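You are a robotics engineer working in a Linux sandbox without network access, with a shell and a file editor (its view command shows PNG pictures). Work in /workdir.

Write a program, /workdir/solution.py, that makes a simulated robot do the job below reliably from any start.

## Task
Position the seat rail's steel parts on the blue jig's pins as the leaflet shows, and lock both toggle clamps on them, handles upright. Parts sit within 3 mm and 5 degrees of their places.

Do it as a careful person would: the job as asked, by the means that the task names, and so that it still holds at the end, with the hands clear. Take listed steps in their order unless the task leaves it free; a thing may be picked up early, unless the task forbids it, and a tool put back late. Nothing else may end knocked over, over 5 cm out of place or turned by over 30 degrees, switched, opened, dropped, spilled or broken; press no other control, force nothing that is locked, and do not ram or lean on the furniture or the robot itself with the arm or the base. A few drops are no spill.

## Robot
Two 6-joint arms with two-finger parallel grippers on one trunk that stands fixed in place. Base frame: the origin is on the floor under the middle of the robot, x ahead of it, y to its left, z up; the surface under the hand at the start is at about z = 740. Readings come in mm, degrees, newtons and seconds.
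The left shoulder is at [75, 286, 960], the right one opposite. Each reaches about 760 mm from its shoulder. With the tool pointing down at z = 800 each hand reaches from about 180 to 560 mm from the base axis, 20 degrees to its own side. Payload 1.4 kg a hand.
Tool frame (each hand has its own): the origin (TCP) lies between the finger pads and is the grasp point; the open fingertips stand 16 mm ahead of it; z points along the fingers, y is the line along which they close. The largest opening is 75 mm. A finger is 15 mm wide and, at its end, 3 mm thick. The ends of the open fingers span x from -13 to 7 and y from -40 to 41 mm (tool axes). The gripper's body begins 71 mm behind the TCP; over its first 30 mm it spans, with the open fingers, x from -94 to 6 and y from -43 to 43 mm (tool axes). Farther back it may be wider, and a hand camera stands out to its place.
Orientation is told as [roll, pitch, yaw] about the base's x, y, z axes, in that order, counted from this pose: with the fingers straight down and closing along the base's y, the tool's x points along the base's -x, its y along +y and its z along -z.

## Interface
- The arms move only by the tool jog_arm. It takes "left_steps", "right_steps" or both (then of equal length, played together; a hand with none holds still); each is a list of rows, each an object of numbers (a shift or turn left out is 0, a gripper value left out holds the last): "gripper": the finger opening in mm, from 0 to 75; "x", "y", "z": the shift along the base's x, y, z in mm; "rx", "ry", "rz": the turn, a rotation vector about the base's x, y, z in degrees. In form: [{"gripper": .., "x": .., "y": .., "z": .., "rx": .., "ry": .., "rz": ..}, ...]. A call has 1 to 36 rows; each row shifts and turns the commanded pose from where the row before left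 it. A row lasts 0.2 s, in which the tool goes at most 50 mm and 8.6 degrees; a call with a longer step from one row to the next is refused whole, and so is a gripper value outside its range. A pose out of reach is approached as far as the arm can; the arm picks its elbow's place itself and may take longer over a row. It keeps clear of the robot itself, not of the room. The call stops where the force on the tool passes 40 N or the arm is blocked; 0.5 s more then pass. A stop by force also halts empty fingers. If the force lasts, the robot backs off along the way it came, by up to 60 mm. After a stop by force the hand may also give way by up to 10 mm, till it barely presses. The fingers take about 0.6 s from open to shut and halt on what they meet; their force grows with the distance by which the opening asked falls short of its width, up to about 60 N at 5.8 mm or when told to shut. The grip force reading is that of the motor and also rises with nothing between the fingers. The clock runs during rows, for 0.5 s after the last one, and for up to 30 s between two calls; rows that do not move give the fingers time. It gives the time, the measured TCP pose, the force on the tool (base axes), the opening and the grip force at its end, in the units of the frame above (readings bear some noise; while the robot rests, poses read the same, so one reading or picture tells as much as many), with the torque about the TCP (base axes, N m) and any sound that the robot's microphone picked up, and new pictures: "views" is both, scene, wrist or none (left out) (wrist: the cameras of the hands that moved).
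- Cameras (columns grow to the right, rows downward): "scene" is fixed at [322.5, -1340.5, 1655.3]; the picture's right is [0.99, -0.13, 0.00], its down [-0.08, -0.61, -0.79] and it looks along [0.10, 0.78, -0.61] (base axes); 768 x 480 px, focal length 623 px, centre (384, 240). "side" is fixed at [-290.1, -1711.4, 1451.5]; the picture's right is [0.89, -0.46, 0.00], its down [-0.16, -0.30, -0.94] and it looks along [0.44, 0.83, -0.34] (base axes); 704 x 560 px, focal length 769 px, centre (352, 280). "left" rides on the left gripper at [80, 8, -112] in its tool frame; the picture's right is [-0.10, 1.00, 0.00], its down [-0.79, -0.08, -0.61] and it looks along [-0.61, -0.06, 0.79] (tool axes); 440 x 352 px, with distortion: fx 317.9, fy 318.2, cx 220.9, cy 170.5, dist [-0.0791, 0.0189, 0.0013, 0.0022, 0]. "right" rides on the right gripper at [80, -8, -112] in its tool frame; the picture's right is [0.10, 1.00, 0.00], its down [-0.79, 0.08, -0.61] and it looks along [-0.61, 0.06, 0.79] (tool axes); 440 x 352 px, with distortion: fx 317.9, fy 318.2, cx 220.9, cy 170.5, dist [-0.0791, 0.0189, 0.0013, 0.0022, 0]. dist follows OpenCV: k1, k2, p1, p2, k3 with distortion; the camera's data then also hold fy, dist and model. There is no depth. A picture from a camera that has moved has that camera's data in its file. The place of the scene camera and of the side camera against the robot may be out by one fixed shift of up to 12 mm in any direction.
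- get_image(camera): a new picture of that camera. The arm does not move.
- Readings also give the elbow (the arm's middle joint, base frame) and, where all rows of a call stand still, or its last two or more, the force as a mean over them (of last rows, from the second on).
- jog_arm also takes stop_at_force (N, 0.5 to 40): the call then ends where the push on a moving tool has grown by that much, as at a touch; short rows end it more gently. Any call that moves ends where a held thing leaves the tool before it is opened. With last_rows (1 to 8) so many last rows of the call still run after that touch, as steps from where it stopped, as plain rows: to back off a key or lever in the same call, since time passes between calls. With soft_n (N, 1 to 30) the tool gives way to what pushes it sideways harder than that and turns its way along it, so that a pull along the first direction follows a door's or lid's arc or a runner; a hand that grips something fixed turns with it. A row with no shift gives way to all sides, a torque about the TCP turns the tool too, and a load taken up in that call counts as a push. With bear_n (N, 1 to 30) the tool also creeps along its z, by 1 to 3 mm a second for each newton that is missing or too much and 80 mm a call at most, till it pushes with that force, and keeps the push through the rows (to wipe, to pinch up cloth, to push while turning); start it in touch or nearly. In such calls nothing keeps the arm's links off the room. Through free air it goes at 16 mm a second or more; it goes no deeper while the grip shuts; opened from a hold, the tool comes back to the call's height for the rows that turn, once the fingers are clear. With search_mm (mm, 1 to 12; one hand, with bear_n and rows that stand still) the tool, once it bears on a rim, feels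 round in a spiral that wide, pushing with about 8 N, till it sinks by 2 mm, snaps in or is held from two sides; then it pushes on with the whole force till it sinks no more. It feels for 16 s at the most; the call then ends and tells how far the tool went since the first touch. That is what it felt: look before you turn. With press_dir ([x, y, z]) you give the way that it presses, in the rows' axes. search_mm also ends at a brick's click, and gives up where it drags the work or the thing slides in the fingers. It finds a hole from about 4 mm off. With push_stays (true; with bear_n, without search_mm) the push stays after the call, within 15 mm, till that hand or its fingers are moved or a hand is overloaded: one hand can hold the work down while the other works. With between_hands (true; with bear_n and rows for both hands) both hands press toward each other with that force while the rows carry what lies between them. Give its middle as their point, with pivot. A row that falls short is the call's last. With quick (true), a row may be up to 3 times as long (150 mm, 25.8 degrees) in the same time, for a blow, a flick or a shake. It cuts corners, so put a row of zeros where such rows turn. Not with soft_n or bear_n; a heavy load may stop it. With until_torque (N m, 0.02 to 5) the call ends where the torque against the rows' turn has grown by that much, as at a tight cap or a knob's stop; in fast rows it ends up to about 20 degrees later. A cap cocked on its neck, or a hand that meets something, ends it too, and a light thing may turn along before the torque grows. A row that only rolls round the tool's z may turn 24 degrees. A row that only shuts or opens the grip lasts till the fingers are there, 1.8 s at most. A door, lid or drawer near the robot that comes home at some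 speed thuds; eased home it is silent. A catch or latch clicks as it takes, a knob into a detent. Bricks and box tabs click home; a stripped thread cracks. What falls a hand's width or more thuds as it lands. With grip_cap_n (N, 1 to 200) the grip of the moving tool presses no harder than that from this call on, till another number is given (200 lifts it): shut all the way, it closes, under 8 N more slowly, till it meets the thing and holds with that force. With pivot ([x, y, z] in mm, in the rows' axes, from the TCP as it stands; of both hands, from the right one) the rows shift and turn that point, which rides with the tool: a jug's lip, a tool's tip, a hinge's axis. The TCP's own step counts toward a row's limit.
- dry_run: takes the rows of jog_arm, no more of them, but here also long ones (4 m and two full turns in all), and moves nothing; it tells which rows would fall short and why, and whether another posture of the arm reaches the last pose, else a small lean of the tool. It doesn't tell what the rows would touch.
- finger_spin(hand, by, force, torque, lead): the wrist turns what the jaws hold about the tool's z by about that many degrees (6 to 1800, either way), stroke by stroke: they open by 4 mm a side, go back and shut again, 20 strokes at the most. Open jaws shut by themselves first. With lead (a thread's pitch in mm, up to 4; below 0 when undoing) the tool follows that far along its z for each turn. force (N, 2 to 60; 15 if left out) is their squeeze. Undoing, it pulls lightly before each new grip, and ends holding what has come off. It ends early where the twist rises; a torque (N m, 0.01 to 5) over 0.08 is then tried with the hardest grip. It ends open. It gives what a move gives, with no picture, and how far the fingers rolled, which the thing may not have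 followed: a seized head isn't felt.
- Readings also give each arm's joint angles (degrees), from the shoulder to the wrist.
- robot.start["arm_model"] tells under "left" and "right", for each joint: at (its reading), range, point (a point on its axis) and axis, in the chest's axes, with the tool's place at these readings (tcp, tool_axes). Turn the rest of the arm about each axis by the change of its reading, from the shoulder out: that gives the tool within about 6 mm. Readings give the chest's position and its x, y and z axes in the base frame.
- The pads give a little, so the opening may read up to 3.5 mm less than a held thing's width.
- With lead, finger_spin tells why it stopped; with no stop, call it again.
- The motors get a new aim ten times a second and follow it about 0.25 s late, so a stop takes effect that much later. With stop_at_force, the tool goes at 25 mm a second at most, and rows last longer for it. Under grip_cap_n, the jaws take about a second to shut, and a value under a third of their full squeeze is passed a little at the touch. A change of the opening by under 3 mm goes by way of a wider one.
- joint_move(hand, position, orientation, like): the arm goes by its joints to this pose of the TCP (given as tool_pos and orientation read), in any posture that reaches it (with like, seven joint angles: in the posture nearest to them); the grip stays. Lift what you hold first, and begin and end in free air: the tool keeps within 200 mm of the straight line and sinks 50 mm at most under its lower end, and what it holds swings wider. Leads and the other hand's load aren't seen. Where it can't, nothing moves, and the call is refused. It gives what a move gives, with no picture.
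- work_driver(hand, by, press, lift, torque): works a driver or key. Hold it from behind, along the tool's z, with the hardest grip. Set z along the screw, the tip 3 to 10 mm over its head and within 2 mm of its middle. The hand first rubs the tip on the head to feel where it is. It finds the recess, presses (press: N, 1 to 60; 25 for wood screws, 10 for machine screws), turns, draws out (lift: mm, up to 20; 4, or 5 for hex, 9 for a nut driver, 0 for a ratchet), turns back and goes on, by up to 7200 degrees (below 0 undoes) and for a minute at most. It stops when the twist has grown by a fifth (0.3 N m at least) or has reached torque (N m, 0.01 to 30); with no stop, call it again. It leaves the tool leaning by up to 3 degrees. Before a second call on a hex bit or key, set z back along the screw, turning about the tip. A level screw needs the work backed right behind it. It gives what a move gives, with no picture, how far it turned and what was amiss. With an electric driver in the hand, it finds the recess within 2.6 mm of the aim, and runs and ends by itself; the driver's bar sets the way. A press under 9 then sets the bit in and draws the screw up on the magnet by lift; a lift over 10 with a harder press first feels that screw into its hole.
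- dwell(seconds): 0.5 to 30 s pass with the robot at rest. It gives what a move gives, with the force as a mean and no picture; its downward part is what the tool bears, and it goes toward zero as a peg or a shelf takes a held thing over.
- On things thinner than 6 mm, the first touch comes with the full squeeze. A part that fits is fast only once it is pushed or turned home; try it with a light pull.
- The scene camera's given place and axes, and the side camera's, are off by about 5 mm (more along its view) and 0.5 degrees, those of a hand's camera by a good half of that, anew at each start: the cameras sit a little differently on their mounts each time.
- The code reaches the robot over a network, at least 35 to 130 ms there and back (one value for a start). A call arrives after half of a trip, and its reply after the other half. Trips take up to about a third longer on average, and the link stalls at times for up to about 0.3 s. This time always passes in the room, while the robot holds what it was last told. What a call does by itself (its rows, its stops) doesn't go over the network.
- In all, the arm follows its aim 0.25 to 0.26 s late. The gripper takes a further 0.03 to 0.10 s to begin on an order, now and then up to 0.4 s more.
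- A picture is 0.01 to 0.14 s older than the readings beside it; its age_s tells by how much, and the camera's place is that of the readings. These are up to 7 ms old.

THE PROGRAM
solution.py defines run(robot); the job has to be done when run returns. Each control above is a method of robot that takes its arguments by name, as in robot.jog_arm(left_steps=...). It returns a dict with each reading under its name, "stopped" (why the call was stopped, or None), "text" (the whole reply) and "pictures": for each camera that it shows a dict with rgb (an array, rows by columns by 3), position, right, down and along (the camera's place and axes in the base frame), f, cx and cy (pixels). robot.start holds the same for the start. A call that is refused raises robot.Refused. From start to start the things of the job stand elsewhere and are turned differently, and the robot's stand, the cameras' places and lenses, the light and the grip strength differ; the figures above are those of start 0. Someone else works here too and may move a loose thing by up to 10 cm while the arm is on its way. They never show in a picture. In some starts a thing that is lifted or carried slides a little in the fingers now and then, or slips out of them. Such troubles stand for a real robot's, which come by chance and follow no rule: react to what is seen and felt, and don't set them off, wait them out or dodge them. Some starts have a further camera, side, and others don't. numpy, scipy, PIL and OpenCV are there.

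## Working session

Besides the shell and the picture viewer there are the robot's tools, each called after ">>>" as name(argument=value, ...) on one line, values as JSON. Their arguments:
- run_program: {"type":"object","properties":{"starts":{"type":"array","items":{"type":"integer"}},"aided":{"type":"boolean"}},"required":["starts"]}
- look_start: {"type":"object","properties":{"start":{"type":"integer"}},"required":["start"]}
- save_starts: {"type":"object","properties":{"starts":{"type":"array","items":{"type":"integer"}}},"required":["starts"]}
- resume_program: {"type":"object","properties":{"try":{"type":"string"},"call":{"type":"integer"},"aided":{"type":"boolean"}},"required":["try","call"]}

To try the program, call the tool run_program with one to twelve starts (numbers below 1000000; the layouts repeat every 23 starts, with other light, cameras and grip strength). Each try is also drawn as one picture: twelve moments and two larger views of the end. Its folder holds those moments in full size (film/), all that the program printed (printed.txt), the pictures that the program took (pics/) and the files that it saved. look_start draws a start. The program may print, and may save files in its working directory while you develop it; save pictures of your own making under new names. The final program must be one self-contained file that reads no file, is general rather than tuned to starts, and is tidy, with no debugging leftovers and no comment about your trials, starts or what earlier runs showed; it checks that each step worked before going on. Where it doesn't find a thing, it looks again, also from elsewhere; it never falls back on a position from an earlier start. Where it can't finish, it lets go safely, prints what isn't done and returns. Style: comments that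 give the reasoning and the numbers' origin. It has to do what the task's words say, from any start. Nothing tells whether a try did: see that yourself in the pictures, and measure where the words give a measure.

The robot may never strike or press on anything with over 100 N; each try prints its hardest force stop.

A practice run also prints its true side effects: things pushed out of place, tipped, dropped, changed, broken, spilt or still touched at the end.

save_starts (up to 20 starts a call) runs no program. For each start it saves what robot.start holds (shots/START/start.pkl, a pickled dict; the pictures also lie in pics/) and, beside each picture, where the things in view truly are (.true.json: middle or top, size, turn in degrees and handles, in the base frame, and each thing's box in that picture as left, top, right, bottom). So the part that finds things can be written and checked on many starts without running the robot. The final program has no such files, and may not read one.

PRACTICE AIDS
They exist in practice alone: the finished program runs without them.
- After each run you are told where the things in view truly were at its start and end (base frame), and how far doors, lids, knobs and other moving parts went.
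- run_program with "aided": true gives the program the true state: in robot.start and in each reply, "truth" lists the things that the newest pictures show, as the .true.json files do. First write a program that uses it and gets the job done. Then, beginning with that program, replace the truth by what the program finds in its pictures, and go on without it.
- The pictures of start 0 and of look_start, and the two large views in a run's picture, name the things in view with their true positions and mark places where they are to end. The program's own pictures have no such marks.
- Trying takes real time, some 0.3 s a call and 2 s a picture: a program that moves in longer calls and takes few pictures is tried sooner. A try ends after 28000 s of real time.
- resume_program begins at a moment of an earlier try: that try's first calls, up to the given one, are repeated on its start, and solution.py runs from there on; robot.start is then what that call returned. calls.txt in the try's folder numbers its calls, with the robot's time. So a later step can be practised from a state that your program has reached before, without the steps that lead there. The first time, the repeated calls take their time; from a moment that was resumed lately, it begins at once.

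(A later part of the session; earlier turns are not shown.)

```bash
cd /workdir; cat src/p3_kinds.py src/p4_vision.py
```

```text
class Kind:
    """What is known of one sort of thing, in its own frame: y along the rail, z up from the table.

    colour: which colour map marks it. symmetry: the turn that leaves it looking the same.
    holes: the lower mouths of the holes that have to meet the pins.
    pinches: where the fingertips can hold it, as (spot, turn of the closing axis from y, width, skew).
    The jaws may come askew by up to skew degrees and lean by half that; closing, they square the part to themselves.
    """

    def __init__(self, name, solids, curves=(), colour="steel", symmetry=360, holes=(), pinches=(), step=2.0, marks=None, fringe=None):
        self.name, self.colour, self.pinches = name, colour, pinches
        self.turns = [pose(rz(angle)) for angle in range(0, 360, symmetry)]
        self.holes = np.array(holes, float)
        self.body = Body(solids)
        self.wire = Wire(self.body, curves, step)
        self.skin = self.body.skin(3 * step)
        volumes = [hull.volume for hull in self.body.hulls]
        self.weight = 7.7e-5 * sum(volumes)  # newtons, of steel
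        self.centre = np.average([V.mean(0) for V in solids], axis=0, weights=volumes)
        # How far off (mm and degrees) it may be when it has only been noticed on the table, or nudged.
        # A long thing looks much the same when shifted along itself.
        size = (self.body.high - self.body.low)[:2]
        self.spread = np.r_[np.minimum(4 + size ** 2 / 2000, 30), 0.3, 0.1, 0.1, 1 + 270 / self.body.radius]
        # For the search: spots that show its colour, and spots of bare table round it.
        self.marks = RANDOM.permutation(self.skin if marks is None else marks)[:60]
        (x0, y0, _), (x1, y1, _) = self.body.low - 2 - 2 * step, self.body.high + 2 + 2 * step
        corners = np.array([(x0, y0, 0), (x1, y0, 0), (x1, y1, 0), (x0, y1, 0)])
        self.fringe = np.vstack(np.linspace(corners, np.roll(corners, 1, 0), 10, endpoint=False)) if fringe is None else fringe


def through(x, y, z, radius):
    """A hole in an upright sheet whose middle is at y."""
    return [rim((x, y, z), radius, (0, s, 0)) for s in (-1, 1)]


# All sizes below were measured by fitting these wire models to close pictures.
BLOCK_TOP, LONG_TIP, SHORT_TIP = 34.0, 90.0, 58.0
CHANNEL_DEPTH, PANEL_DEPTH, SKIRT = 24.2, 13.8, 11.2  # from underside to underside

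JIG = Kind(
    "jig",
    [box(-61, 61, -204, 204, 0, 12.1)]
    + both_ends([box(-22.7, 22.7, y - 9, y + 9, 12.1, BLOCK_TOP) for y in (22, 67, 108)]
                + [box(-23.4, 23.4, 143.5, 193, 12.1, 73.5)])
    + [lathe(y, [(8.05, 12.1), (8.05, 29.2)]) for y in (-90, -45, 0, 45, 90)]
    + [lathe(y, [(r, 29.2), (r, 78), (1.5, LONG_TIP)]) for y, r in ((-90, 5), (0, 4), (90, 5))]
    + [lathe(y, [(5, 29.2), (5, 47.5), (1.5, SHORT_TIP)]) for y in (-45, 45)],
    [(np.array([[x, y, 12.3] for x, y in ((-58.4, -65.4), (-58.4, 65.4), (-44, 65.4), (-44, -65.4), (-58.4, -65.4))]),
      np.array([0, 0, 1.0]))]  # the label
    + [rim((x, y, 13.2), 6.8) for x in (-47.7, 47.7) for y in (-191.2, 191.2)],  # the bolts
    colour="blue", step=4.0, marks=[(x, y, 12) for x in (-54, -36, 36, 54) for y in range(-196, 197, 28)])

CHANNEL = Kind(
    "channel", hat(-120, 120, (26.45, 0), (28.9, CHANNEL_DEPTH), 42.1),
    [rim((0, y, SHEET / 2), r) for y, r in ((-90, 4.9), (-45, 6.75), (0, 6.75), (45, 6.75), (90, 4.9))],
    symmetry=180, holes=[(0, -90, 0), (0, 90, 0)], step=3.0,
    # Too wide for the jaws: they spread against the inner walls instead (a width below 0).
    pinches=[((0, y, 9), 90, -43, 8) for y in (0, 22)])

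PANEL = Kind(
    "panel", hat(-120, 120, (21.8, PANEL_DEPTH), (24.55, 0), 42),
    [rim((0, y, PANEL_DEPTH + SHEET / 2), r) for y, r in ((-90, 4.4), (-45, 11.3), (0, 4.9), (45, 11.3), (90, 4.4))],
    symmetry=180, holes=[(0, y, PANEL_DEPTH) for y in (-90, 90)], step=3.0,
    pinches=[((0, y, 4.5), 90, 47, 8) for y in (0, 15)])

BULKHEAD = Kind(
    "bulkhead",
    [box(-24.3, 24.3, -15.9, 18.8, 0, SHEET), ear(18.8, 20.4, 24.3, 0, 22.4, 5.9)],
    [rim((0, 0, SHEET / 2), 5.4)] + through(0, 19.6, 12.8, 4.9),
    colour="dark", holes=[(0, 0, 0)], pinches=[((x, 19.6, 8), 0, SHEET, 45) for x in (-4, 0, 4)])

NUT = Kind(
    "nut", [lathe(0, [(10.9, 0), (10.9, 9.6)], sides=6)], [rim((0, 0, 9.6), 4.85)],
    symmetry=60, holes=[(0, 0, 0)], pinches=[((0, 0, 2.5), 0, 19, 25)], step=1.5)

SEAT = Kind(
    "seat bracket", hat(-20, 29.5, (23.6, SKIRT), (26.1, 0)) + [ear(-21.6, -20, 16.7, 10.6, 39.2, 5.9)],
    [rim((0, 0, SKIRT + SHEET / 2), 4.6)] + through(0, -20.8, 29, 5.2),
    holes=[(0, 0, SKIRT)], pinches=[((0, -20.8, 19), 0, SHEET, 45), ((0, 2, 3), 90, 51, 15)])

BELT = Kind(
    "belt bracket", hat(-14.9, 14.9, (23.5, SKIRT), (25.8, 0)) + both_ends([ear(14.9, 16.5, 12.5, 10.6, 34.8, 5.8)]),
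    [rim((0, 0, SKIRT + SHEET / 2), 3.7)] + through(0, -15.7, 24.8, 4.4) + through(0, 15.7, 24.8, 4.4),
    colour="yellow", symmetry=180, holes=[(0, 0, SKIRT)],
    pinches=[((0, 0, 15), 0, 33, 20), ((0, 0, 3), 90, 50, 15), ((0, 15.7, 22), 0, SHEET, 45)])


def on_board(spots):
    """Points of the leaflet from (across, up its face); it leans back by 29.6 degrees from its foot line."""
    return np.array([(0.494 * up, across, 0.869 * up) for across, up in spots])


LEAFLET = Kind(
    "leaflet", [np.vstack([on_board(itertools.product((-213, 213), (0, 305))) + (d, 0, 0) for d in (0, 1.5)])],
    [(on_board([(-10, 19.5), (-193.4, 19.5), (-193.4, 74.3), (-10, 74.3), (-10, 19.5)]), np.array([-0.869, 0, 0.494]))],  # its dark plan view
    colour="white", step=7.0, marks=on_board(itertools.product(range(-200, 201, 50), (8, 100, 190, 295))),
    fringe=np.vstack([on_board(itertools.product((-230, 230), range(0, 200, 25))), [(-18, y, 0) for y in range(-210, 211, 30)]]))

# The leaflet's order, and each part's places as (pin, height, turn, the pin's tip): bulkheads
# with their walls outward, seat brackets with their lugs toward the middle.
PANEL_Z = BLOCK_TOP + CHANNEL_DEPTH + SHEET
BRACKET_Z = PANEL_Z + PANEL_DEPTH + SHEET - SKIRT
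STEPS = [
    (CHANNEL, [(0, BLOCK_TOP, 0, LONG_TIP)]),
    (BULKHEAD, [(45, BLOCK_TOP + SHEET, 0, SHORT_TIP), (-45, BLOCK_TOP + SHEET, 180, SHORT_TIP)]),
    (NUT, [(45, BLOCK_TOP + 2 * SHEET, 0, SHORT_TIP), (-45, BLOCK_TOP + 2 * SHEET, 0, SHORT_TIP)]),
    (PANEL, [(0, PANEL_Z, 0, LONG_TIP)]),
    (SEAT, [(90, BRACKET_Z, 0, LONG_TIP), (-90, BRACKET_Z, 180, LONG_TIP)]),
    (BELT, [(0, BRACKET_Z, 0, LONG_TIP)]),
]

# A toggle clamp's moving parts when locked, about its axle: grip, lever, arm, spindle and pad.
CLAMP = Kind(
    "clamp", [lathe(0, [(7.5, 53), (8.6, 96), (5, 98.5)]), box(-6.3, 6.3, -7, 7, 9, 53), box(-6.5, 6.5, -64.5, -14, -4.5, 4.5),
              lathe(-55, [(2.4, -22), (2.4, 15)]), lathe(-55, [(8.5, -30), (8.5, -22)])], step=2.5)
CLAMP_FOOT = Body([slab(12, [(-17, -35), (26, -35), (-9, 9), (15, 9)])])
CLAMP_AXLES = [pose(rz(turn)) @ shift(0, 165, 108) for turn in (0, 180)]
CLAMP_OPEN = 88.0  # from upright, outward
HANDLE, HANDLE_AT = 17.0, 80.0  # the grip's thickness, and its middle from the axle
PINCH = np.array([-3.0, 0.0, 6.0])  # the spot between the pads that holds it

# The robot's own shelf under its shoulders.
SHELF = Body([box(-80, 160, -455, 455, 825, 895)])

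# The gripper in the tool frame. A finger is a wedge: (z, back, front, thickness) from the tip up.
FINGER_LEVELS = [(16.2, -7.7, 6.7, 2.4), (-10, -32, 6, 7.5), (-48, -72, 5, 25), (-60, -88, 4.6, 26.5)]
FINGER = [np.array([[x, y, z] for z, back, front, thick in pair for x in (back, front) for y in (0, thick)])
          for pair in zip(FINGER_LEVELS, FINGER_LEVELS[1:])]
FINGERTIP, HALF_TIP = np.array([-0.5, 0.0, 16.2]), 7.2
PALM = Body([box(-94, 6, -43, 43, -84, -60), box(-94, -70, -18, 18, -114, -84)])


def balls(points, radius):
    return np.c_[points, np.broadcast_to(radius, len(points))]


def carry_balls(T, cloud):
    return balls(carry(T, cloud[:, :3]), cloud[:, 3])


# For the clearance tests the hand is a cloud of balls (x, y, z, radius). The farther from the
# fingertips, the less exact is the model, and the more room the balls add to it.
FINGER_BALLS = np.vstack([balls(Body([V]).skin(step), room) for V, step, room in zip(FINGER, (5, 9, 20), (0, 1.5, 4))])
BODY_BALLS = np.vstack([balls(PALM.skin(15), 5), balls(np.linspace((-44, 0, -110), (-44, 0, -185), 4), 37),  # palm and motors
                        balls(np.linspace((0, 0, -122), (65, 0, -122), 6), 14), balls([(87, -8, -122), (87, 8, -122)], 23)])  # the camera on its stalk
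ROUGH_BALLS = np.array([(-35, 0, -50, 90), (-44, 0, -160, 55), (20, 0, -122, 30), (80, 0, -122, 40)])  # a hand that is kept well away from


def camera_mount(hand):
    """The hand camera in the tool frame, from the robot's data sheet."""
    s = SIDE[hand]
    U, _, Vt = np.linalg.svd(np.c_[[0.1 * s, 1, 0], [-0.79, 0.08 * s, -0.61], [-0.61, 0.06 * s, 0.79]])
    return pose(U @ Vt, (80, -8 * s, -112))


MOUNT = {hand: camera_mount(hand) for hand in HANDS}


def finger_pair(points, gap):
    """Points or balls of one finger, for both at this opening."""
    across = np.arange(points.shape[1]) == 1
    out = points + across * gap / 2
    return [out, np.where(across, -out, out)]


def clearance(body, T, cloud):
    """How near a cloud of balls comes to a body at T."""
    return (body.distance(carry(inv(T), cloud[:, :3])) - cloud[:, 3]).min(initial=math.inf)


@functools.lru_cache(maxsize=64)
def hand_balls(gap):
    return np.vstack(finger_pair(FINGER_BALLS, gap) + [BODY_BALLS])


def link_balls(hand, q):
    """Six balls each for the arm's column, upper arm and forearm, and one for the wrist's motor."""
    shoulder, elbow, end, wrist = arm_points(hand, q)
    links = (((60, -300 * SIDE[hand], 895), shoulder, 48), (shoulder, elbow, 40), (elbow, end, 42))
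    motor = wrist + rz(SIDE[hand] * q[0]) @ ry(q[1] + q[2] + q[3]) @ (-60, 0, 0)
    return np.vstack([balls(np.linspace(a, b, 6), r) for a, b, r in links] + [np.append(motor, 45)])


# ---------------------------------------------------------------------------- vision

class View:
    """One picture: its lens, its edges and colours, and a mask of what the robot hides."""

    def __init__(self, camera, picture):
        self.camera, self.rgb = camera, picture["rgb"]
        self.focal = np.array([picture["f"], picture.get("fy", picture["f"])])
        self.centre = np.array([picture["cx"], picture["cy"]])
        self.dist = np.array(picture.get("dist", np.zeros(5)), float)
        self.size = np.array(self.rgb.shape[1::-1])
        self.mask = np.zeros(self.rgb.shape[:2], np.uint8)
        # In logarithms, brightness, greenness and redness don't depend on exposure or colour cast.
        smooth = cv2.GaussianBlur(self.rgb.astype(np.float32), (0, 0), 0.6)
        r, g, b = cv2.split(np.log(smooth + 3 + 0.2 * float(np.median(smooth))))
        self.tones = cv2.merge([(r + g + b) / 3, 2 * g - r - b, 1.2 * (r - b)])
        self.edge_maps = {}

    def project(self, points):
        """Pixels for points in the camera's frame."""
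        depth, (k1, k2, p1, p2, _) = np.maximum(points[..., 2], 5.0), self.dist
        x, y = points[..., 0] / depth, points[..., 1] / depth
        r2 = np.minimum(x * x + y * y, 2.0)
        scale = 1 + r2 * (k1 + k2 * r2) + 2 * (p2 * x + p1 * y)
        return np.stack([(x * scale + p2 * r2) * self.focal[0] + self.centre[0], (y * scale + p1 * r2) * self.focal[1] + self.centre[1]], -1)

    def rays(self, pixels):
        K = np.array([[self.focal[0], 0, self.centre[0]], [0, self.focal[1], self.centre[1]], [0, 0, 1]])
        x = cv2.undistortPoints(np.array(pixels, float).reshape(-1, 1, 2), K, self.dist).reshape(-1, 2)
        return np.c_[x, np.ones(len(x))]

    def sample(self, image, pixels):
        """An image's values at pixels; 0 outside it."""
        x, y = (np.floor(pixels[..., i] + 0.5).astype(int) for i in (0, 1))
        return image.take(y * self.size[0] + x, mode="clip") * ((x >= 0) & (x < self.size[0]) & (y >= 0) & (y < self.size[1]))

    def shows(self, points):
        """Whether points in the camera's frame fall on the free part of the picture."""
        return (self.sample(self.mask == 0, self.project(points))) & (points[..., 2] > 20)

    def outline(self, body, T, margin):
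        """The pixels that a body at T covers, widened by a margin."""
        image = np.zeros_like(self.mask)
        for V in body.solids:
            V = carry(T, V)
            # Points between the corners cut the solid off in front of the lens and follow its distortion.
            V = np.vstack([V + (np.roll(V, k, 0) - V) * t for k in (1, 2, 4) for t in np.linspace(0, 1, 9)])
            pixels = np.clip(self.project(V[V[:, 2] > 20]), -5000, 5000)
            if len(pixels) > 2:
                cv2.fillConvexPoly(image, cv2.convexHull(np.rint(pixels).astype(np.int32)), 1)
        return cv2.dilate(image, np.ones((2 * margin + 1,) * 2, np.uint8))

    def cover(self, cloud):
        """Mask balls in the camera's frame."""
        cloud = cloud[cloud[:, 2] > cloud[:, 3] + 20]
        for (u, v), radius in zip(self.project(cloud[:, :3]), self.focal[0] * (cloud[:, 3] + 8) / cloud[:, 2]):
            cv2.circle(self.mask, (int(u), int(v)), int(radius), 1, -1)

    def colours(self, table):
        """Maps (0 to 1) of the things' colours, told apart from the greener half of these pixels of the table."""
        tones = self.tones[tuple(np.rint(table).astype(int).clip(0, self.size - 1).T[::-1])]
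        light, green, red = cv2.split(self.tones - np.median(tones[tones[:, 1] >= np.median(tones[:, 1])], axis=0))
        # Each threshold lies between the values measured on the table and on the thing.
        grey, yellow, dark = ((v / width).clip(0, 1) for v, width in ((-green - 0.12, 0.06), (red - 0.35, 0.15), (-light - 0.2, 0.2)))
        return {"steel": grey * (1 - yellow), "dark": np.maximum(grey, 0.6 * dark) * (1 - yellow), "yellow": yellow,
                "blue": grey * ((-red - 0.07) / 0.05).clip(0, 1), "white": grey * ((light - 0.3) / 0.1).clip(0, 1),
                "bare": (1 - grey) * (1 - yellow)}

    def edge_support(self, pixels, normals, blur):
        """How much of an edge across each normal lies near each pixel, less what is usual around it."""
        if blur not in self.edge_maps:
            gx, gy = (cv2.Sobel(self.tones, cv2.CV_32F, *order) / 8 for order in ((1, 0), (0, 1)))
            xx, xy, yy = (sum(cv2.split(product)) for product in (gx * gx, gx * gy, gy * gy))
            steep = [np.sqrt(np.abs(math.cos(a) ** 2 * xx + math.sin(2 * a) * xy + math.sin(a) ** 2 * yy))
                     for a in np.arange(12) * np.pi / 12]
            maps = []
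            for k in range(12):
                edge = np.maximum(steep[k] - 1.5 * steep[k - 6] - 0.005, 0) * (self.mask == 0)
                edge = cv2.GaussianBlur(edge / (edge + 0.04), (0, 0), blur)
                maps.append(np.pad((edge - 0.7 * cv2.blur(edge, (21, 21))) * (self.mask == 0), 1))
            self.edge_maps[blur] = np.array(maps)
        k = np.rint(np.arctan2(normals[..., 1], normals[..., 0]) * 12 / np.pi).astype(int) % 12
        x, y = (np.clip(pixels[..., i] + 1.5, 0, self.size[i] + 1).astype(int) for i in (0, 1))
        return self.edge_maps[blur][k, y, x]

    def nearest_edges(self, pixels, normals, reach):
        """The distance along each normal to the best edge within reach, and its clearness (0 to 1)."""
        steps = np.arange(-reach - 1, reach + 1.1, 0.5)
        line = pixels[:, None] + steps[:, None] * normals[:, None]
        beside = normals[:, None, ::-1] * (1.2, -1.2)
        tones = sum(cv2.remap(self.tones, (line + s * beside).astype(np.float32), None, cv2.INTER_CUBIC,
                              borderMode=cv2.BORDER_REPLICATE) for s in (-1, 0, 1))
        slope = np.linalg.norm(tones[:, 2:] - tones[:, :-2], axis=2) / 3 * self.sample(self.mask == 0, line[:, 1:-1])
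        before, at, after, steps = slope[:, :-2], slope[:, 1:-1], slope[:, 2:], steps[2:-2]
        peak = (at >= before) & (at > after) & (before > 0) & (after > 0) & (at > 0.012)
        merit = peak * at / (at + 0.06) * np.exp(-0.5 * (steps / (0.8 * reach)) ** 2)
        best = np.arange(len(merit)), merit.argmax(1)
        before, at, after = before[best], at[best], after[best]
        offset = steps[best[1]] + 0.25 * (before - after) / np.minimum(before - 2 * at + after, -1e-6)
        return offset * peak[best], at ** 2 / (at ** 2 + 0.04 ** 2) * peak[best]


class Trace:
    """The samples of a thing's wire that a view shows when the thing is at T in the camera's frame."""

    def __init__(self, view, kind, T, blockers=()):
        wire, points = kind.wire, carry(T, kind.wire.points)
        to_eye = unit(inv(T)[:3, 3] - wire.points)
        a, b = (to_eye * wire.n1).sum(1), (to_eye * wire.n2).sum(1)
        facing = np.where(wire.sort == Wire.ROUND, a * b < 0, np.maximum(a, b) > 0.03)
        k = np.flatnonzero(facing & view.shows(points))
        span = wire.span[k] * np.linalg.norm(view.project(points[k] + wire.ways[k] @ T[:3, :3].T) - view.project(points[k]), axis=1)
        thin = max(1, int(2.5 / span.mean())) if len(k) else 1
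        k, span = k[::thin], span[::thin] * thin
        self.share = thin * len(k) / max(facing.sum(), 1)  # how much of it isn't hidden by other things
        for body, S in [(kind.body, T), *blockers]:
            if len(k):
                clear = ~body.hides(inv(S)[:3, 3], carry(inv(S) @ T, wire.probes[k]))
                k, span, self.share = k[clear], span[clear], self.share * (1 if S is T else clear.mean())
        self.view, self.points, self.ways = view, wire.points[k], wire.ways[k]
        # An outline or a hole counts fully for each 4 pixels; a fold is rounded and often faint.
        self.weight = np.minimum(span / 4, 1) * np.where((a * b < 0)[k] | (wire.sort[k] == Wire.DRAWN), 1.0, 0.35)

    def at(self, T):
        """Pixels, edge normals, and how the pixels move with a twist of the thing."""
        P = carry(T, self.points)
        pixels = self.view.project(P)
        normals = unit(self.view.project(P + 0.1 * self.ways @ T[:3, :3].T) - pixels)[:, ::-1] * (-1, 1)
        G = np.concatenate([np.broadcast_to(np.eye(2), (len(P), 2, 2)), -P[:, :2, None] / P[:, 2:, None]], axis=2)
        G = (G * self.view.focal[:, None] / P[:, 2:, None]) @ T[:3, :3]
        return pixels, normals, np.concatenate([G, np.radians(np.cross(self.points[:, None], G))], axis=2)


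class Fit:
    """A wire drawn onto the picture's edges, from a start pose and against a prior (pose, covariance)."""

    def __init__(self, view, kind, start, prior, covariance, blockers=()):
        self.pose, self.score, self.quality, self.surprise, self.share, self.good = start, 0.0, 0.0, 0.0, 0.0, False
        stiffness = np.linalg.inv(covariance)
        for reaches in ((4, 3, 3), (2, 2, 1.5)):
            trace = Trace(view, kind, self.pose, blockers)
            if trace.weight.sum() < 4:
                return
            for reach in reaches:
                pixels, normals, motion = trace.at(self.pose)
                offset, clearness = view.nearest_edges(pixels, normals, reach)
                J = np.einsum("ni,nij->nj", normals, motion)
                # An edge is placed to half a pixel; ones far off the wire belong to something else.
                weight = trace.weight * clearness / (1 + (offset / (0.3 * reach)) ** 2) ** 2 / 0.5 ** 2
                self.information = J.T @ (J * weight[:, None])
                pull = J.T @ (weight * offset) - stiffness @ untwist(inv(prior) @ self.pose)
                self.pose = self.pose @ twist(np.linalg.solve(self.information + stiffness, pull))
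        error = untwist(inv(prior) @ self.pose)
        self.surprise, self.share = error @ stiffness @ error, trace.share
        self.score = trace.weight @ (clearness * np.exp(-0.5 * (offset / 0.7) ** 2))
        self.quality = self.score / trace.weight.sum()
        # True fits have edges along 55 to 85 % of the wire, false ones along less than 45 %.
        self.good = self.quality > 0.45 and self.surprise < 40


def match(view, kind, T, covariance, blockers=()):
    """The best fit of a thing within the uncertainty of its pose T in the camera; None if it is out of view."""
    trace = Trace(view, kind, T, blockers)
    if trace.weight.sum() < 6:
        return None
    few = slice(None, None, len(trace.weight) // 250 + 1)
    pixels, normals, motion, weight = (v[few] for v in (*trace.at(T), trace.weight))
    # Search along the independent ways in which the uncertainty moves the wire in the picture.
    root = np.linalg.cholesky(covariance)
    squares, ways = np.linalg.eigh(np.einsum("nij,nik->jk", motion @ root, motion @ root) / len(pixels))
    spread, ways = np.sqrt(np.maximum(squares, 1e-9)), root @ ways
    moves = (motion @ ways).reshape(-1, 6).T.astype(np.float32)
    tries = RANDOM.normal(0, 1.2, (int(np.clip(6 * np.prod(np.maximum(2 * spread, 1)), 40, 6000)), 6)) * (spread > 0.7)
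    tries[0] = 0
    for blur, stride in ((2.0, 3.0), (2.0, 2.0), (1.0, 1.2), (1.0, 0.7)):
        moved = pixels.astype(np.float32) + (tries.astype(np.float32) @ moves).reshape(len(tries), -1, 2)
        merit = view.edge_support(moved, normals, blur) @ weight / weight.sum() - 0.002 * (tries ** 2).sum(1)
        leaders, tries = [], tries[np.argsort(-merit)[:300]]
        while len(tries) and len(leaders) < 10:
            leaders.append(tries[0])
            tries = tries[np.linalg.norm((tries - tries[0]) * spread, axis=1) > 3]
        tries = np.repeat(leaders, 40, axis=0) + RANDOM.normal(0, 1, (40 * len(leaders), 6)) * np.minimum(stride / spread, 0.5)
        tries[::40] = leaders
    starts = [T @ twist(ways @ z) for z in leaders[:2]] + ([T] if spread.max() < 6 else [])
    return max((Fit(view, kind, start, T, covariance, blockers) for start in starts), key=lambda fit: fit.score - 0.3 * fit.surprise)


def propose(view, C, kind, marked, bare):
    """Poses on the table where a kind covers its colour and has bare table round it. C is the camera's pose."""
    _, blobs = cv2.connectedComponents((marked > 0.5).astype(np.uint8))
    rows, columns = np.nonzero(blobs)
    if len(rows) < 10:
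        return []
    size = np.bincount(blobs.ravel())[blobs[rows, columns]]
    chance = np.where(size < 8, 1e-9, size ** -0.6)  # a small blob gets its share of the seeds too
    rays = view.rays(np.c_[columns, rows][RANDOM.choice(len(rows), 2000, p=chance / chance.sum())]) @ C[:3, :3].T
    middle = kind.marks.mean(0) * (1, 1, 0)
    spots = C[:3, 3] + rays * (TABLE_Z + kind.marks[:, 2].mean() - C[2, 3]) / np.minimum(rays[:, 2:], -0.05)
    tries, points = np.c_[spots[:, :2], RANDOM.uniform(0, 360, len(spots))], np.vstack([kind.marks, kind.fringe]) - middle
    flat, period, reach = points[:, 0] + 1j * points[:, 1], 360 / len(kind.turns), kind.body.radius
    for stride in (1.0, 0.5, 0.25, 0.12):
        laid = (tries[:, :1] + 1j * tries[:, 1:2]) + flat * np.exp(1j * np.radians(tries[:, 2:]))
        pixels = view.project(carry(inv(C), np.stack([laid.real, laid.imag, np.broadcast_to(points[:, 2] + TABLE_Z, laid.shape)], 2)))
        merit = view.sample(marked, pixels[:, :len(kind.marks)]).mean(1) * view.sample(bare, pixels[:, len(kind.marks):]).mean(1)
        leaders = []
        while len(leaders) < 16 and merit.max() > 0.1:
            best = tries[merit.argmax()]
            leaders.append((best, merit.max()))
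            turn = np.abs((tries[:, 2] - best[2] + period / 2) % period - period / 2)
            merit[(np.linalg.norm(tries[:, :2] - best[:2], axis=1) < 0.5 * reach) & (turn < 30)] = 0
        if not leaders:
            return []
        noise = RANDOM.normal(0, stride, (40 * len(leaders), 3)) * (0.15 * reach, 0.15 * reach, 12)
        noise[::40] = 0
        tries = np.repeat([best for best, _ in leaders], 40, axis=0) + noise
    return [lying(*best) @ shift(*-middle) for best, merit in leaders if merit > max(0.3, 0.65 * leaders[0][1])]


class Fingers:
    """The outlines of the fingers that the hand camera sees, as a thing to be fitted."""

    body = Body([box(0, 1, 0, 1, -300, -299)])  # the outlines are never hidden

    def __init__(self, hand, gap):
        tip = [(6.7, 2.4, 15), (6.4, 4.25, 6), (6.2, 6.0, -3), (6.0, 7.55, -10)]
        curves = []
        for side, flank, far in ((-1, (12.0, 17.3, 21.85), (-49.7, 2.2, -30)), (1, (12.25, 17.7, 22.15), (-51.8, 3.1, -30))):
            lines = [tip + [(6.26 + 0.028 * z, y, z) for y, z in zip(flank, (-20, -32, -42))],
                     [(6.7, 0.8, 16.2), (6.7, 1.8, 16.2)], [(-7.75, -0.44, 15), far]]
            if side < 0:  # this finger carries the rack
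                lines += [[(7, -8, -61.75), (7, -27, -61.75)], [(7, -32.5, -61), (7, -32.5, -69)]]
            else:
                lines += [[(-1, 23.5, -60.3), (-25, 23.5, -60.3)]]
            curves += [((np.array(line) + (0, gap / 2, 0)) * (1, side * SIDE[hand], 1), np.array([1.0, 0, 0])) for line in lines]
        self.wire = Wire(self.body, curves, 1.2)
```

```bash
cd /workdir; cat src/p5_belief.py src/p6_arm.py
```

```text
# ---------------------------------------------------------------------------- belief

class Thing:
    """A thing of the job. Its pose is that of its parent (the room, a hand or the jig), then
    its pivot, then an uncertain twist, then the rest."""

    def __init__(self, kind):
        self.kind, self.parent, self.pivot, self.rest = kind, None, np.eye(4), np.eye(4)
        self.known = False  # found, and not missed since
        self.sightings = 0  # plain views of it since it was found
        self.grip = None  # how it was last taken
        self.fit = None  # its good fit in the newest picture, if there was one


class Belief:
    """A Kalman filter over the errors of the arms and cameras and the poses of the things."""

    # An arm's errors: the zeros of its joints, their yield to gravity, and a twist each at the
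    # shoulder and the tool. Usual values (for the right arm) and spreads are from calibrating
    # both arms on the jig; the spreads have room to spare.
    ARM_USUAL = np.r_[[0.0] * 6, 0.4, 0.15, 0.6, -0.55, 0, -0.3, -3.4, -0.12, -1.14, 0, 0.5, 0.5, -2.3, 0.14, -0.25, 0.3]
    ARM_SPREAD = np.r_[1, 1, 1, 3, 3, 3, [0.3] * 4, 10, 4, 3, 0.25, 0.25, 0.05, [1.0] * 3, [0.2] * 3]
    BACKLASH = 0.08  # of joint 1, which no weight holds to one side
    # What this model leaves; it is a new error after some 25 degrees of travel.
    DRIFT, DRIFT_TRAVEL = np.array([0.6, 0.6, 0.6, 0.15, 0.15, 0.15]), 25.0
    HAND_CAMERA = np.array([2.5, 2.5, 3.0, 0.3, 0.3, 0.3])
    ROOM_CAMERA = np.array([9.0, 9.0, 10.0, 0.5, 0.5, 0.5])

    def __init__(self, joints):
        self.x, self.P, self.slots = np.zeros(0), np.zeros((0, 0)), {}
        self.q, self.mounts, self.play = dict(joints), dict(MOUNT), dict.fromkeys(HANDS, 0.0)
        for hand in HANDS:
            self.renew((hand, "arm"), self.ARM_SPREAD)
            self.renew((hand, "drift"), self.DRIFT)
            self.renew((hand, "camera"), self.HAND_CAMERA)

    def renew(self, key, sigmas):
        """Forget all about one block of unknowns."""
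        if key not in self.slots:
            self.slots[key] = np.arange(len(sigmas)) + len(self.x)
            self.x, self.P = np.pad(self.x, (0, len(sigmas))), np.pad(self.P, (0, len(sigmas)))
        k = self.slots[key]
        self.x[k], self.P[k], self.P[:, k] = 0, 0, 0
        self.P[k, k] = np.square(sigmas)

    def loosen(self, key, sigmas):
        self.P[self.slots[key], self.slots[key]] += np.square(sigmas)

    def put(self, thing, T, sigmas, parent=None, pivot=None):
        """Begin anew with a thing at T in its parent's frame."""
        thing.parent, thing.pivot, thing.known = parent, T if pivot is None else pivot, True
        thing.rest = inv(thing.pivot) @ T
        self.renew(thing, sigmas)

    def add_camera(self, camera, picture):
        U, _, Vt = np.linalg.svd(np.c_[picture["right"], picture["down"], picture["along"]])
        self.mounts[camera] = pose(U @ Vt, picture["position"])
        self.renew((camera, "camera"), self.ROOM_CAMERA)

    def moved(self, hand, q):
        k, kept = self.slots[hand, "drift"], math.exp(-np.linalg.norm(q - self.q[hand]) / self.DRIFT_TRAVEL)
        self.play[hand] = np.clip(self.play[hand] + q[0] - self.q[hand][0], -self.BACKLASH, self.BACKLASH)
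        self.q[hand] = q
        self.x[k] *= kept
        self.P[k] *= kept
        self.P[:, k] *= kept
        self.loosen((hand, "drift"), self.DRIFT * math.sqrt(1 - kept ** 2))

    def tool(self, hand, q=None):
        """Where the fingers truly are when the motors read q."""
        q, e = self.q[hand] if q is None else q, self.ARM_USUAL + self.x[self.slots[hand, "arm"]]
        upper, fore, wrist, tilt = np.sin(np.radians([q[1], q[1] + q[2] - FOREARM_BEND, q[1] + q[2] + q[3], q[4] - 90]))
        levers = np.array([upper + 0.6 * fore + 0.2 * wrist - 1.2, fore + 0.4 * wrist - 1, wrist - 0.2, tilt])  # of its weight
        true = q + e[:6] + np.concatenate([[-self.play[hand]], e[6:10] * levers, [0]])
        s = SIDE[hand]
        mirror, shoulder = np.array([1, s, 1, s, 1, s]), shift(60, -300 * s, 960)
        return (shoulder @ twist(e[10:16] * mirror) @ inv(shoulder) @ forward(hand, true)
                @ twist(e[16:] * mirror + self.x[self.slots[hand, "drift"]]))

    def joints(self, hand, T):
        """What the motors have to read for the fingers to be at T truly."""
        wanted = inverse(hand, T)
        q = wanted - self.x[self.slots[hand, "arm"][:6]]
        for _ in range(2 if leeway(q) > -8 else 0):
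            q = q + wanted - inverse(hand, self.tool(hand, q))
        return q

    def camera(self, name):
        mount = self.mounts[name] @ twist(self.x[self.slots[name, "camera"]])
        return self.tool(name) @ mount if name in HANDS else mount

    def place(self, thing):
        """The pose in the room of a thing, or of a hand by its name."""
        if thing is None or thing in HANDS:
            return np.eye(4) if thing is None else self.tool(thing)
        return self.place(thing.parent) @ thing.pivot @ twist(self.x[self.slots[thing]]) @ thing.rest

    def unknowns(self, thing):
        if thing is None or thing in HANDS:
            return [] if thing is None else [(thing, "arm"), (thing, "drift")]
        return [thing] + self.unknowns(thing.parent)

    def seen_from(self, camera, thing):
        """A thing's pose in a camera's frame, and how it twists with each unknown."""
        ends = [set(self.unknowns(camera if camera in HANDS else None)), set(self.unknowns(thing))]
        T, J = inv(self.camera(camera)) @ self.place(thing), np.zeros((6, len(self.x)))
        for key in (ends[0] ^ ends[1]) | {(camera, "camera")}:
            for i in self.slots[key]:
                self.x[i] += 0.01
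                J[:, i] = untwist(inv(self.camera(camera) @ T) @ self.place(thing)) / 0.01
                self.x[i] -= 0.01
        return T, J

    def sight(self, view, thing, kind, blockers=(), doubt=None):
        """Fit a thing about where it is believed to be, or within a further doubt; None if it is out of view."""
        T, J = self.seen_from(view.camera, thing)
        # A fit is never better than the wire model: 0.2 mm across the view, 0.3 % of the distance along it.
        line = T[:3, :3].T @ carry(T, kind.wire.points.mean(0))
        floor = np.diag([0.2] * 3 + [0.1] * 3) ** 2
        floor[:3, :3] += np.outer(line, line) * 0.003 ** 2
        extra = 0 if doubt is None else J[:, self.slots[thing]] * np.square(doubt) @ J[:, self.slots[thing]].T
        fit = match(view, kind, T, J @ self.P @ J.T + floor + extra, blockers)
        if fit is not None:
            fit.floor, fit.doubt = floor, doubt
        return fit

    def learn(self, camera, thing, fit):
        """The filter's update from a fit."""
        if fit.doubt is not None:
            self.loosen(thing, fit.doubt)
        T, J = self.seen_from(camera, thing)
        S, error = J @ self.P @ J.T + fit.floor, untwist(inv(T) @ fit.pose)
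        gain = self.P @ J.T @ np.linalg.inv(S)
        self.x += gain @ error
        if np.abs(error[3:]).max() > 1:  # so large a step isn't linear; make up for it
            aim = fit.pose @ twist(-fit.floor @ np.linalg.solve(S, error))
            T, J = self.seen_from(camera, thing)
            S = J @ self.P @ J.T + fit.floor
            gain = self.P @ J.T @ np.linalg.inv(S)
            self.x += gain @ untwist(inv(T) @ aim)
        self.P -= gain @ (S - np.linalg.inv(np.linalg.inv(S) + fit.information)) @ gain.T
        self.P = (self.P + self.P.T) / 2


# ---------------------------------------------------------------------------- motion

class Setback(Exception):
    """A step didn't work out; it may when tried again."""


class Slip(Setback):
    """The robot felt a part leave its fingers."""


class Arm:
    """Drives one arm by its joints, in the angles that its motors read."""

    # A moving joint trails its command by this much (measured by creeping to and fro).
    FRICTION = np.array([0.33, 1.0, 0.7, 0.75, 0.65, 0.55])
    STIFFNESS = np.array([80, 80, 80, 10, 10, 10])  # N m per radian, from how far the joints yield to a part's weight

    def __init__(self, robot, hand):
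        self.robot, self.hand = robot, hand
        self.q = read_joints(robot.start, hand)
        self.aim = self.q.copy()  # the command, which the rows add to
        self.gap = robot.start[hand + "_finger_gap"]
        self.sag, self.friction = np.zeros(6), self.FRICTION.copy()
        self.load = None  # the weight in the fingers, and its centre in the tool frame
        self.on_move = lambda hand, q: None

    def bias(self, q):
        """What a command needs on top of q to hold the arm there, with its load."""
        if self.load is None:
            return self.sag
        weight, centre = self.load
        heights = np.array([carry(forward(self.hand, q + step), centre)[2] for step in np.eye(7, 6) * np.degrees(0.01)])
        torques = weight * (heights[:6] - heights[6]) / 0.01 / 1000
        return self.sag + np.degrees(torques / self.STIFFNESS)

    def play(self, aims, gap=None):
        """Send joint commands as rows, cut to the longest step that a row may take."""
        path = [self.aim]
        for aim in aims:
            step = untwist(inv(forward(self.hand, path[-1])) @ forward(self.hand, aim))
            pieces = int(max(np.linalg.norm(step[:3]) / 46, np.linalg.norm(step[3:]) / 8)) + 1
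            path.extend(np.linspace(path[-1], aim, pieces + 1)[1:])
        for first in range(0, len(path) - 1, 36):
            piece, rows = path[first:first + 37], []
            for A, B in itertools.pairwise(forward(self.hand, q) for q in piece):
                values = np.r_[B[:3, 3] - A[:3, 3], untwist(B @ inv(A))[3:]]
                rows.append(dict(zip(("x", "y", "z", "rx", "ry", "rz"), map(float, values))))
            if gap is not None:
                rows[0]["gripper"] = float(gap)
            try:
                reply = self.robot.jog_arm(**{self.hand + "_steps": rows})
            except self.robot.Refused as refusal:
                raise Setback(str(refusal)) from refusal
            self.q, self.gap = read_joints(reply, self.hand), reply[self.hand + "_finger_gap"]
            self.on_move(self.hand, self.q)
            # After a stop, or a pose out of reach, the robot drops the rest of its command.
            cut_short = reply["stopped"] or "out of reach" in reply["text"]
            self.aim = self.q.copy() if cut_short else piece[-1]
            if reply["stopped"]:
                raise (Slip if "left the tool" in reply["stopped"] else Setback)(reply["stopped"])
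            if cut_short:
                break

    def glide(self, path, speed=1.0, gap=None):
        """Go through joint waypoints, easing in and out of each leg and leading each joint by its friction."""
        aims, q = [], self.q
        for goal in path:
            poses = [forward(self.hand, q + (goal - q) * i / 4) for i in range(5)]
            steps = np.array([untwist(inv(A) @ B) for A, B in zip(poses, poses[1:])])
            # Full speed is 36 mm or 6.5 degrees a row; faster, the soft arm swings past its goal.
            length = 4 * max(np.linalg.norm(steps[:, :3], axis=1).max() / 36, np.linalg.norm(steps[:, 3:], axis=1).max() / 6.5) / speed
            count = math.ceil(length + min(3.0, 2.5 * math.sqrt(length)))
            pace = np.minimum(np.minimum(np.arange(count), np.arange(count)[::-1]) + 1, 4)
            lead = self.friction * np.clip((goal - q) / 0.3, -1, 1)
            leg = [at + self.bias(at) + lead for at in q + np.outer(np.cumsum(pace) / pace.sum(), goal - q)]
            if aims and len(aims) + len(leg) > 32:
                self.play(aims, gap)
                aims = []
            aims, q = aims + leg, goal
        self.play(aims + [aims[-1], aims[-1], q + self.bias(q)], gap)

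    def nudge(self, goal, learn=True):
        """A small move. The command goes past the goal by the friction and returns to it, so no force is left."""
        error = goal - self.q
        way = np.sign(error) * (np.abs(error) > 0.1)  # a smaller step would be lost in the joints' jitter
        rest = np.where(way, goal, self.q) + self.bias(goal)
        self.play([rest + way * self.friction] * 2 + [rest])
        if learn:
            missed = np.clip(goal - self.q, -1.5, 1.5) * np.abs(way)
            self.sag += 0.4 * missed
            self.friction = np.clip(self.friction + 0.2 * missed * way, 0.6 * self.FRICTION, 2 * self.FRICTION)

    def grip(self, gap):
        """Move the fingers with the arm slack, leaving any load to what it rests on."""
        self.load = None
        self.play([self.q + self.sag] * 3, gap)
```

```bash
cd /workdir; cat src/p7_room.py
```

```text
# ------------------------------------------------------------------------------ room

class Place:
    """Where a part is to go: on the jig, with its pins' tips standing that far through it, or on the table."""

    def __init__(self, T, jig=None, through=0.0):
        self.pose, self.jig, self.through = T, jig, through


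class Room:
    """The things of the job: finds them, keeps track of them and tells how near an arm comes to them."""

    # The table in front of the robot's shelf, as far as the arms could reach.
    CELLS = np.array([(x, y, TABLE_Z) for x in range(170, 840, 20) for y in range(-760, 761, 20)])
    ZONE = Body([box(160, 850, -770, 770, TABLE_Z, TABLE_Z + 40)])
    NEAR = 500.0  # a hand's camera tells the small parts apart up to this distance
    SLID = np.array([4, 1.5, 4, 4, 8, 4])  # how far a part may slide in the fingers between two looks

    def __init__(self, robot, arms):
        self.robot, self.arms = robot, arms
        self.belief = Belief({hand: arm.q for hand, arm in arms.items()})
        self.jig, self.leaflet, self.clamps = Thing(JIG), Thing(LEAFLET), [Thing(CLAMP), Thing(CLAMP)]
        self.parts = [Thing(kind) for kind, places in STEPS for _ in places]
        self.unseen = np.ones(len(self.CELLS))  # how likely each cell is to hold a missing thing
        self.ground = np.zeros((2, 2))  # a rectangle that is sure to be table, as two corners in the jig's frame
        self.places = {kind: [Place(pose(rz(turn), (0, y, z)), self.jig, tip - z - kind.holes[0, 2]) for y, z, turn, tip in spots]
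                       for kind, spots in STEPS}
        self.loaded = {}  # each part that has been seen to sit on the jig, and its place
        self.jig_views = dict.fromkeys(HANDS, 0)
        self.lenses = {hand: View(hand, robot.start["pictures"][hand]) for hand in HANDS}  # for planning views
        for view in self.lenses.values():
            self.mask_hand(view)

    def place(self, thing):
        return self.belief.place(thing)

    def angle(self, clamp, axle):
        """How far a clamp's handle is from upright."""
        up = (inv(self.place(self.jig) @ axle) @ self.place(clamp))[:3, 2]
        return math.degrees(math.atan2(up[1], up[2]))

    def missing(self):
        return [thing for thing in [self.jig, self.leaflet] + self.parts if not thing.known]

    def held(self, hand):
        return next((part for part in self.parts if part.known and part.parent == hand), None)

    def lose(self, thing):
        """A thing isn't where it was. It was moved by 100 mm at most, or fell not much farther."""
        distance = np.linalg.norm(self.CELLS[:, :2] - self.place(thing)[:2, 3], axis=1)
        self.unseen = (self.unseen if self.missing() else 0) + 0.02 + np.exp(-0.5 * (distance / 90) ** 2)
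        thing.known, thing.parent, thing.sightings = False, None, 0

    def vacant(self, kind):
        return [place for place in self.places[kind] if place not in self.loaded.values()]

    def loose(self):
        return [part for part in self.parts if part.known and part.parent is None]

    def note_ground(self):
        """The jig is bolted square to the table, so the table spans at least the things on it."""
        for thing in [self.jig, self.leaflet] + self.loose():
            points = np.vstack([self.ground, carry(inv(self.place(self.jig)) @ self.place(thing), thing.kind.skin)[:, :2]])
            self.ground = np.array([points.min(0), points.max(0)])

    def solids(self, skip=()):
        """Each known obstacle's body and pose."""
        things = [self.jig, self.leaflet] + self.clamps + self.parts
        feet = [(CLAMP_FOOT, self.place(self.jig) @ axle) for axle in CLAMP_AXLES if self.jig.known]
        return [(thing.kind.body, self.place(thing)) for thing in things if thing.known and thing not in skip] + feet

    def arm_cloud(self, hand):
        return np.vstack([carry_balls(self.belief.tool(hand), hand_balls(self.arms[hand].gap)), link_balls(hand, self.arms[hand].q)])

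    def look(self, camera, doubts={}):
        """Take a picture and learn from it all that it shows. doubts: how far some things may be off."""
        picture = self.robot.get_image(camera=camera)["pictures"][camera]
        if camera not in self.belief.mounts:
            self.belief.add_camera(camera, picture)
        view = View(camera, picture)
        self.mask_robot(view)
        # The jig comes first: it tells the most about where the camera is.
        things = [self.jig] + self.parts + self.clamps + [self.leaflet]
        for thing in things:
            thing.fit = None
            if thing.known:
                self.track(view, thing, doubts.get(thing))
        if self.missing():
            self.search(view)
        if camera in HANDS and self.jig.fit:
            self.jig_views[camera] += self.jig.fit.share > 0.3
        return view

    def mask_hand(self, view):
        hand, belief, gap = view.camera, self.belief, self.arms[view.camera].gap
        if gap > 60 and not self.held(hand):  # the open fingers tell how the camera sits on the hand
            fit = belief.sight(view, hand, Fingers(hand, gap))
            if fit and fit.quality > 0.5:
                belief.learn(hand, hand, fit)
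        rack = box(-30, 8, -gap / 2 - 27, 33 - gap / 2, -70, -58) * (1, SIDE[hand], 1)
        gripper = Body([V for solid in FINGER for V in finger_pair(solid, gap)] + [rack, box(-94, 3, -60, 60, -101, -66)])
        view.mask |= view.outline(gripper, inv(belief.camera(hand)) @ belief.tool(hand), 3)
        view.mask[300:] = 1  # the gripper's body

    def mask_robot(self, view):
        camera, belief = view.camera, self.belief
        if camera in HANDS:
            self.mask_hand(view)
        C = inv(belief.camera(camera))
        view.mask |= view.outline(SHELF, C, 4)
        for hand in HANDS:
            cloud = link_balls(hand, belief.q[hand])[:12] if hand == camera else self.arm_cloud(hand)
            view.cover(carry_balls(C, cloud))
        view.edge_maps = {}

    def blockers(self, camera, thing):
        """The other bodies that may stand between a camera and a thing, in the camera's frame."""
        C = inv(self.belief.camera(camera))
        aim, found = carry(C @ self.place(thing), thing.kind.body.middle), []
        for body, T in self.solids(skip=[thing]):
            middle = carry(C @ T, body.middle)
            nearest = aim * np.clip(middle @ aim / (aim @ aim), 0, 1)
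            if np.linalg.norm(middle - nearest) < body.radius + thing.kind.body.radius:
                found.append((body, C @ T))
        return found

    def track(self, view, thing, doubt):
        """Fit a known thing. A loose one that should be in plain view and isn't is lost."""
        belief, kind = self.belief, thing.kind
        points = carry(inv(belief.camera(view.camera)) @ self.place(thing), kind.skin)
        shown, distance = view.shows(points).mean(), np.linalg.norm(points.mean(0))
        if shown == 0 or (kind.body.radius * view.focal[0] / distance < 7):  # too small to be fitted
            return
        blockers = self.blockers(view.camera, thing)
        fit = belief.sight(view, thing, kind, blockers)
        loose = thing in self.parts and thing.parent is None
        if doubt is None and (loose or thing.parent == view.camera):
            doubt = kind.spread if loose else self.SLID
        if doubt is not None:
            other = belief.sight(view, thing, kind, blockers, doubt)
            if other and other.good and not (fit and fit.good and other.score < 1.1 * fit.score + 2):
                fit = other
        plain = bool(fit) and fit.share > 0.6 and distance < self.NEAR
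        if fit and fit.good:
            belief.learn(view.camera, thing, fit)
            thing.fit, thing.sightings = fit, thing.sightings + plain
        elif loose and plain:
            self.lose(thing)

    def search(self, view):
        """Look for the missing things in what is left of a picture."""
        belief, camera = self.belief, view.camera
        cells = carry(inv(belief.camera(camera)), self.CELLS)
        if view.shows(cells).sum() < 20:
            return
        colours = view.colours(view.project(cells[view.shows(cells)]))
        # Big things first, so that their holes and corners aren't taken for small ones.
        for kinds in ([JIG], [LEAFLET], [CHANNEL, PANEL], [SEAT, BELT, BULKHEAD], [NUT]):
            if kinds[0].body.radius < 100 and not (camera in HANDS and self.jig.known):
                break  # the room's camera is too far off to tell the small parts apart
            missing = {thing.kind: thing for thing in self.missing() if thing.kind in kinds}
            hidden = self.hidden(view) if missing else None
            finds = [find for thing in missing.values() for find in self.candidates(view, thing, colours, hidden)]
            taken = []
            for _, kind, T in sorted(finds, key=lambda find: -find[0]):
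                thing = next((thing for thing in self.missing() if thing.kind is kind), None)
                if thing and all(kind.body.distance(carry(inv(T), spots)).min() > 0 for spots in taken):
                    belief.put(thing, T, kind.spread)
                    self.track(view, thing, None)
                    thing.known = thing.fit is not None
                taken.append(carry(T, kind.skin))
            if kinds == [JIG] and missing and self.jig.known:
                for clamp, axle in zip(self.clamps, CLAMP_AXLES):
                    belief.put(clamp, axle @ pose(rx(-CLAMP_OPEN)), [0.3, 0.3, 0.3, 2, 0.2, 0.2], parent=self.jig)
        self.rule_out(view, colours)

    def rule_out(self, view, colours):
        """Bare table holds no missing thing. A small spot on it that is too far off to be told is worth a visit."""
        cells, hidden = carry(inv(self.belief.camera(view.camera)), self.CELLS), self.hidden(view)
        pixels, distance, shown = view.project(cells), np.linalg.norm(cells, axis=1), view.shows(cells)
        _, blobs, stats, _ = cv2.connectedComponentsWithStats(((colours["bare"] < 0.5) & ~hidden).astype(np.uint8))
        size = np.sqrt(stats[blobs, cv2.CC_STAT_AREA]) * (blobs > 0) * np.median(distance[shown]) / view.focal[0]
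        spot, patch = (view.sample(cv2.dilate(area.astype(np.uint8), np.ones((11, 11), np.uint8)), pixels) > 0
                       for area in ((size > 10) & (size < 80), size >= 80))
        self.unseen *= np.select([~shown, spot & (distance > self.NEAR), spot | patch, view.sample(hidden, pixels)], [1, 8, 0.3, 0.7], 0.1)
        self.unseen = self.unseen.clip(1e-4, 30)

    def hidden(self, view):
        """The pixels that the robot and the known things take up."""
        C = inv(self.belief.camera(view.camera))
        return view.mask + sum(view.outline(body, C @ T, 2) for body, T in self.solids()) > 0

    def candidates(self, view, thing, colours, hidden):
        """Places in a picture where both the edges and the colours are those of a thing: (score, kind, pose)."""
        belief, camera, kind = self.belief, view.camera, thing.kind
        C = belief.camera(camera)
        zone = view.outline(self.ZONE, inv(C), 0) if kind is not LEAFLET else 1
        marked, bare = np.where(hidden, 0.3, colours[kind.colour] * zone), np.where(hidden, 0.6, colours["bare"])
        finds = []
        for T in propose(view, C, kind, marked, bare):
            if (kind.body.radius < 100 and apart(T, C) > 1.1 * self.NEAR) or (kind is LEAFLET and T[:2, 0] @ T[:2, 3] < 0):
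                continue  # too far to be told apart, or a leaflet that faces away from the robot
            belief.put(thing, T, kind.spread)
            fit = belief.sight(view, thing, kind, self.blockers(camera, thing))
            if fit and fit.good and kind is JIG:  # only its label tells its two ends apart
                belief.put(thing, C @ fit.pose @ pose(rz(180)), kind.spread)
                fit = max(fit, belief.sight(view, thing, kind) or fit, key=lambda fit: fit.score)
            thing.known = False
            if fit and fit.quality > 0.55 and fit.share > (0.7 if thing in self.parts else 0.4):
                inside, around = (view.project(carry(fit.pose, spots)) for spots in (kind.marks, kind.fringe))
                if view.sample(marked, inside).mean() * view.sample(bare, around).mean() > 0.25:
                    found = C @ fit.pose
                    finds.append((fit.score * fit.quality, kind, lying(*found[:2, 3], math.degrees(math.atan2(found[1, 0], found[0, 0])))))
        return finds
```

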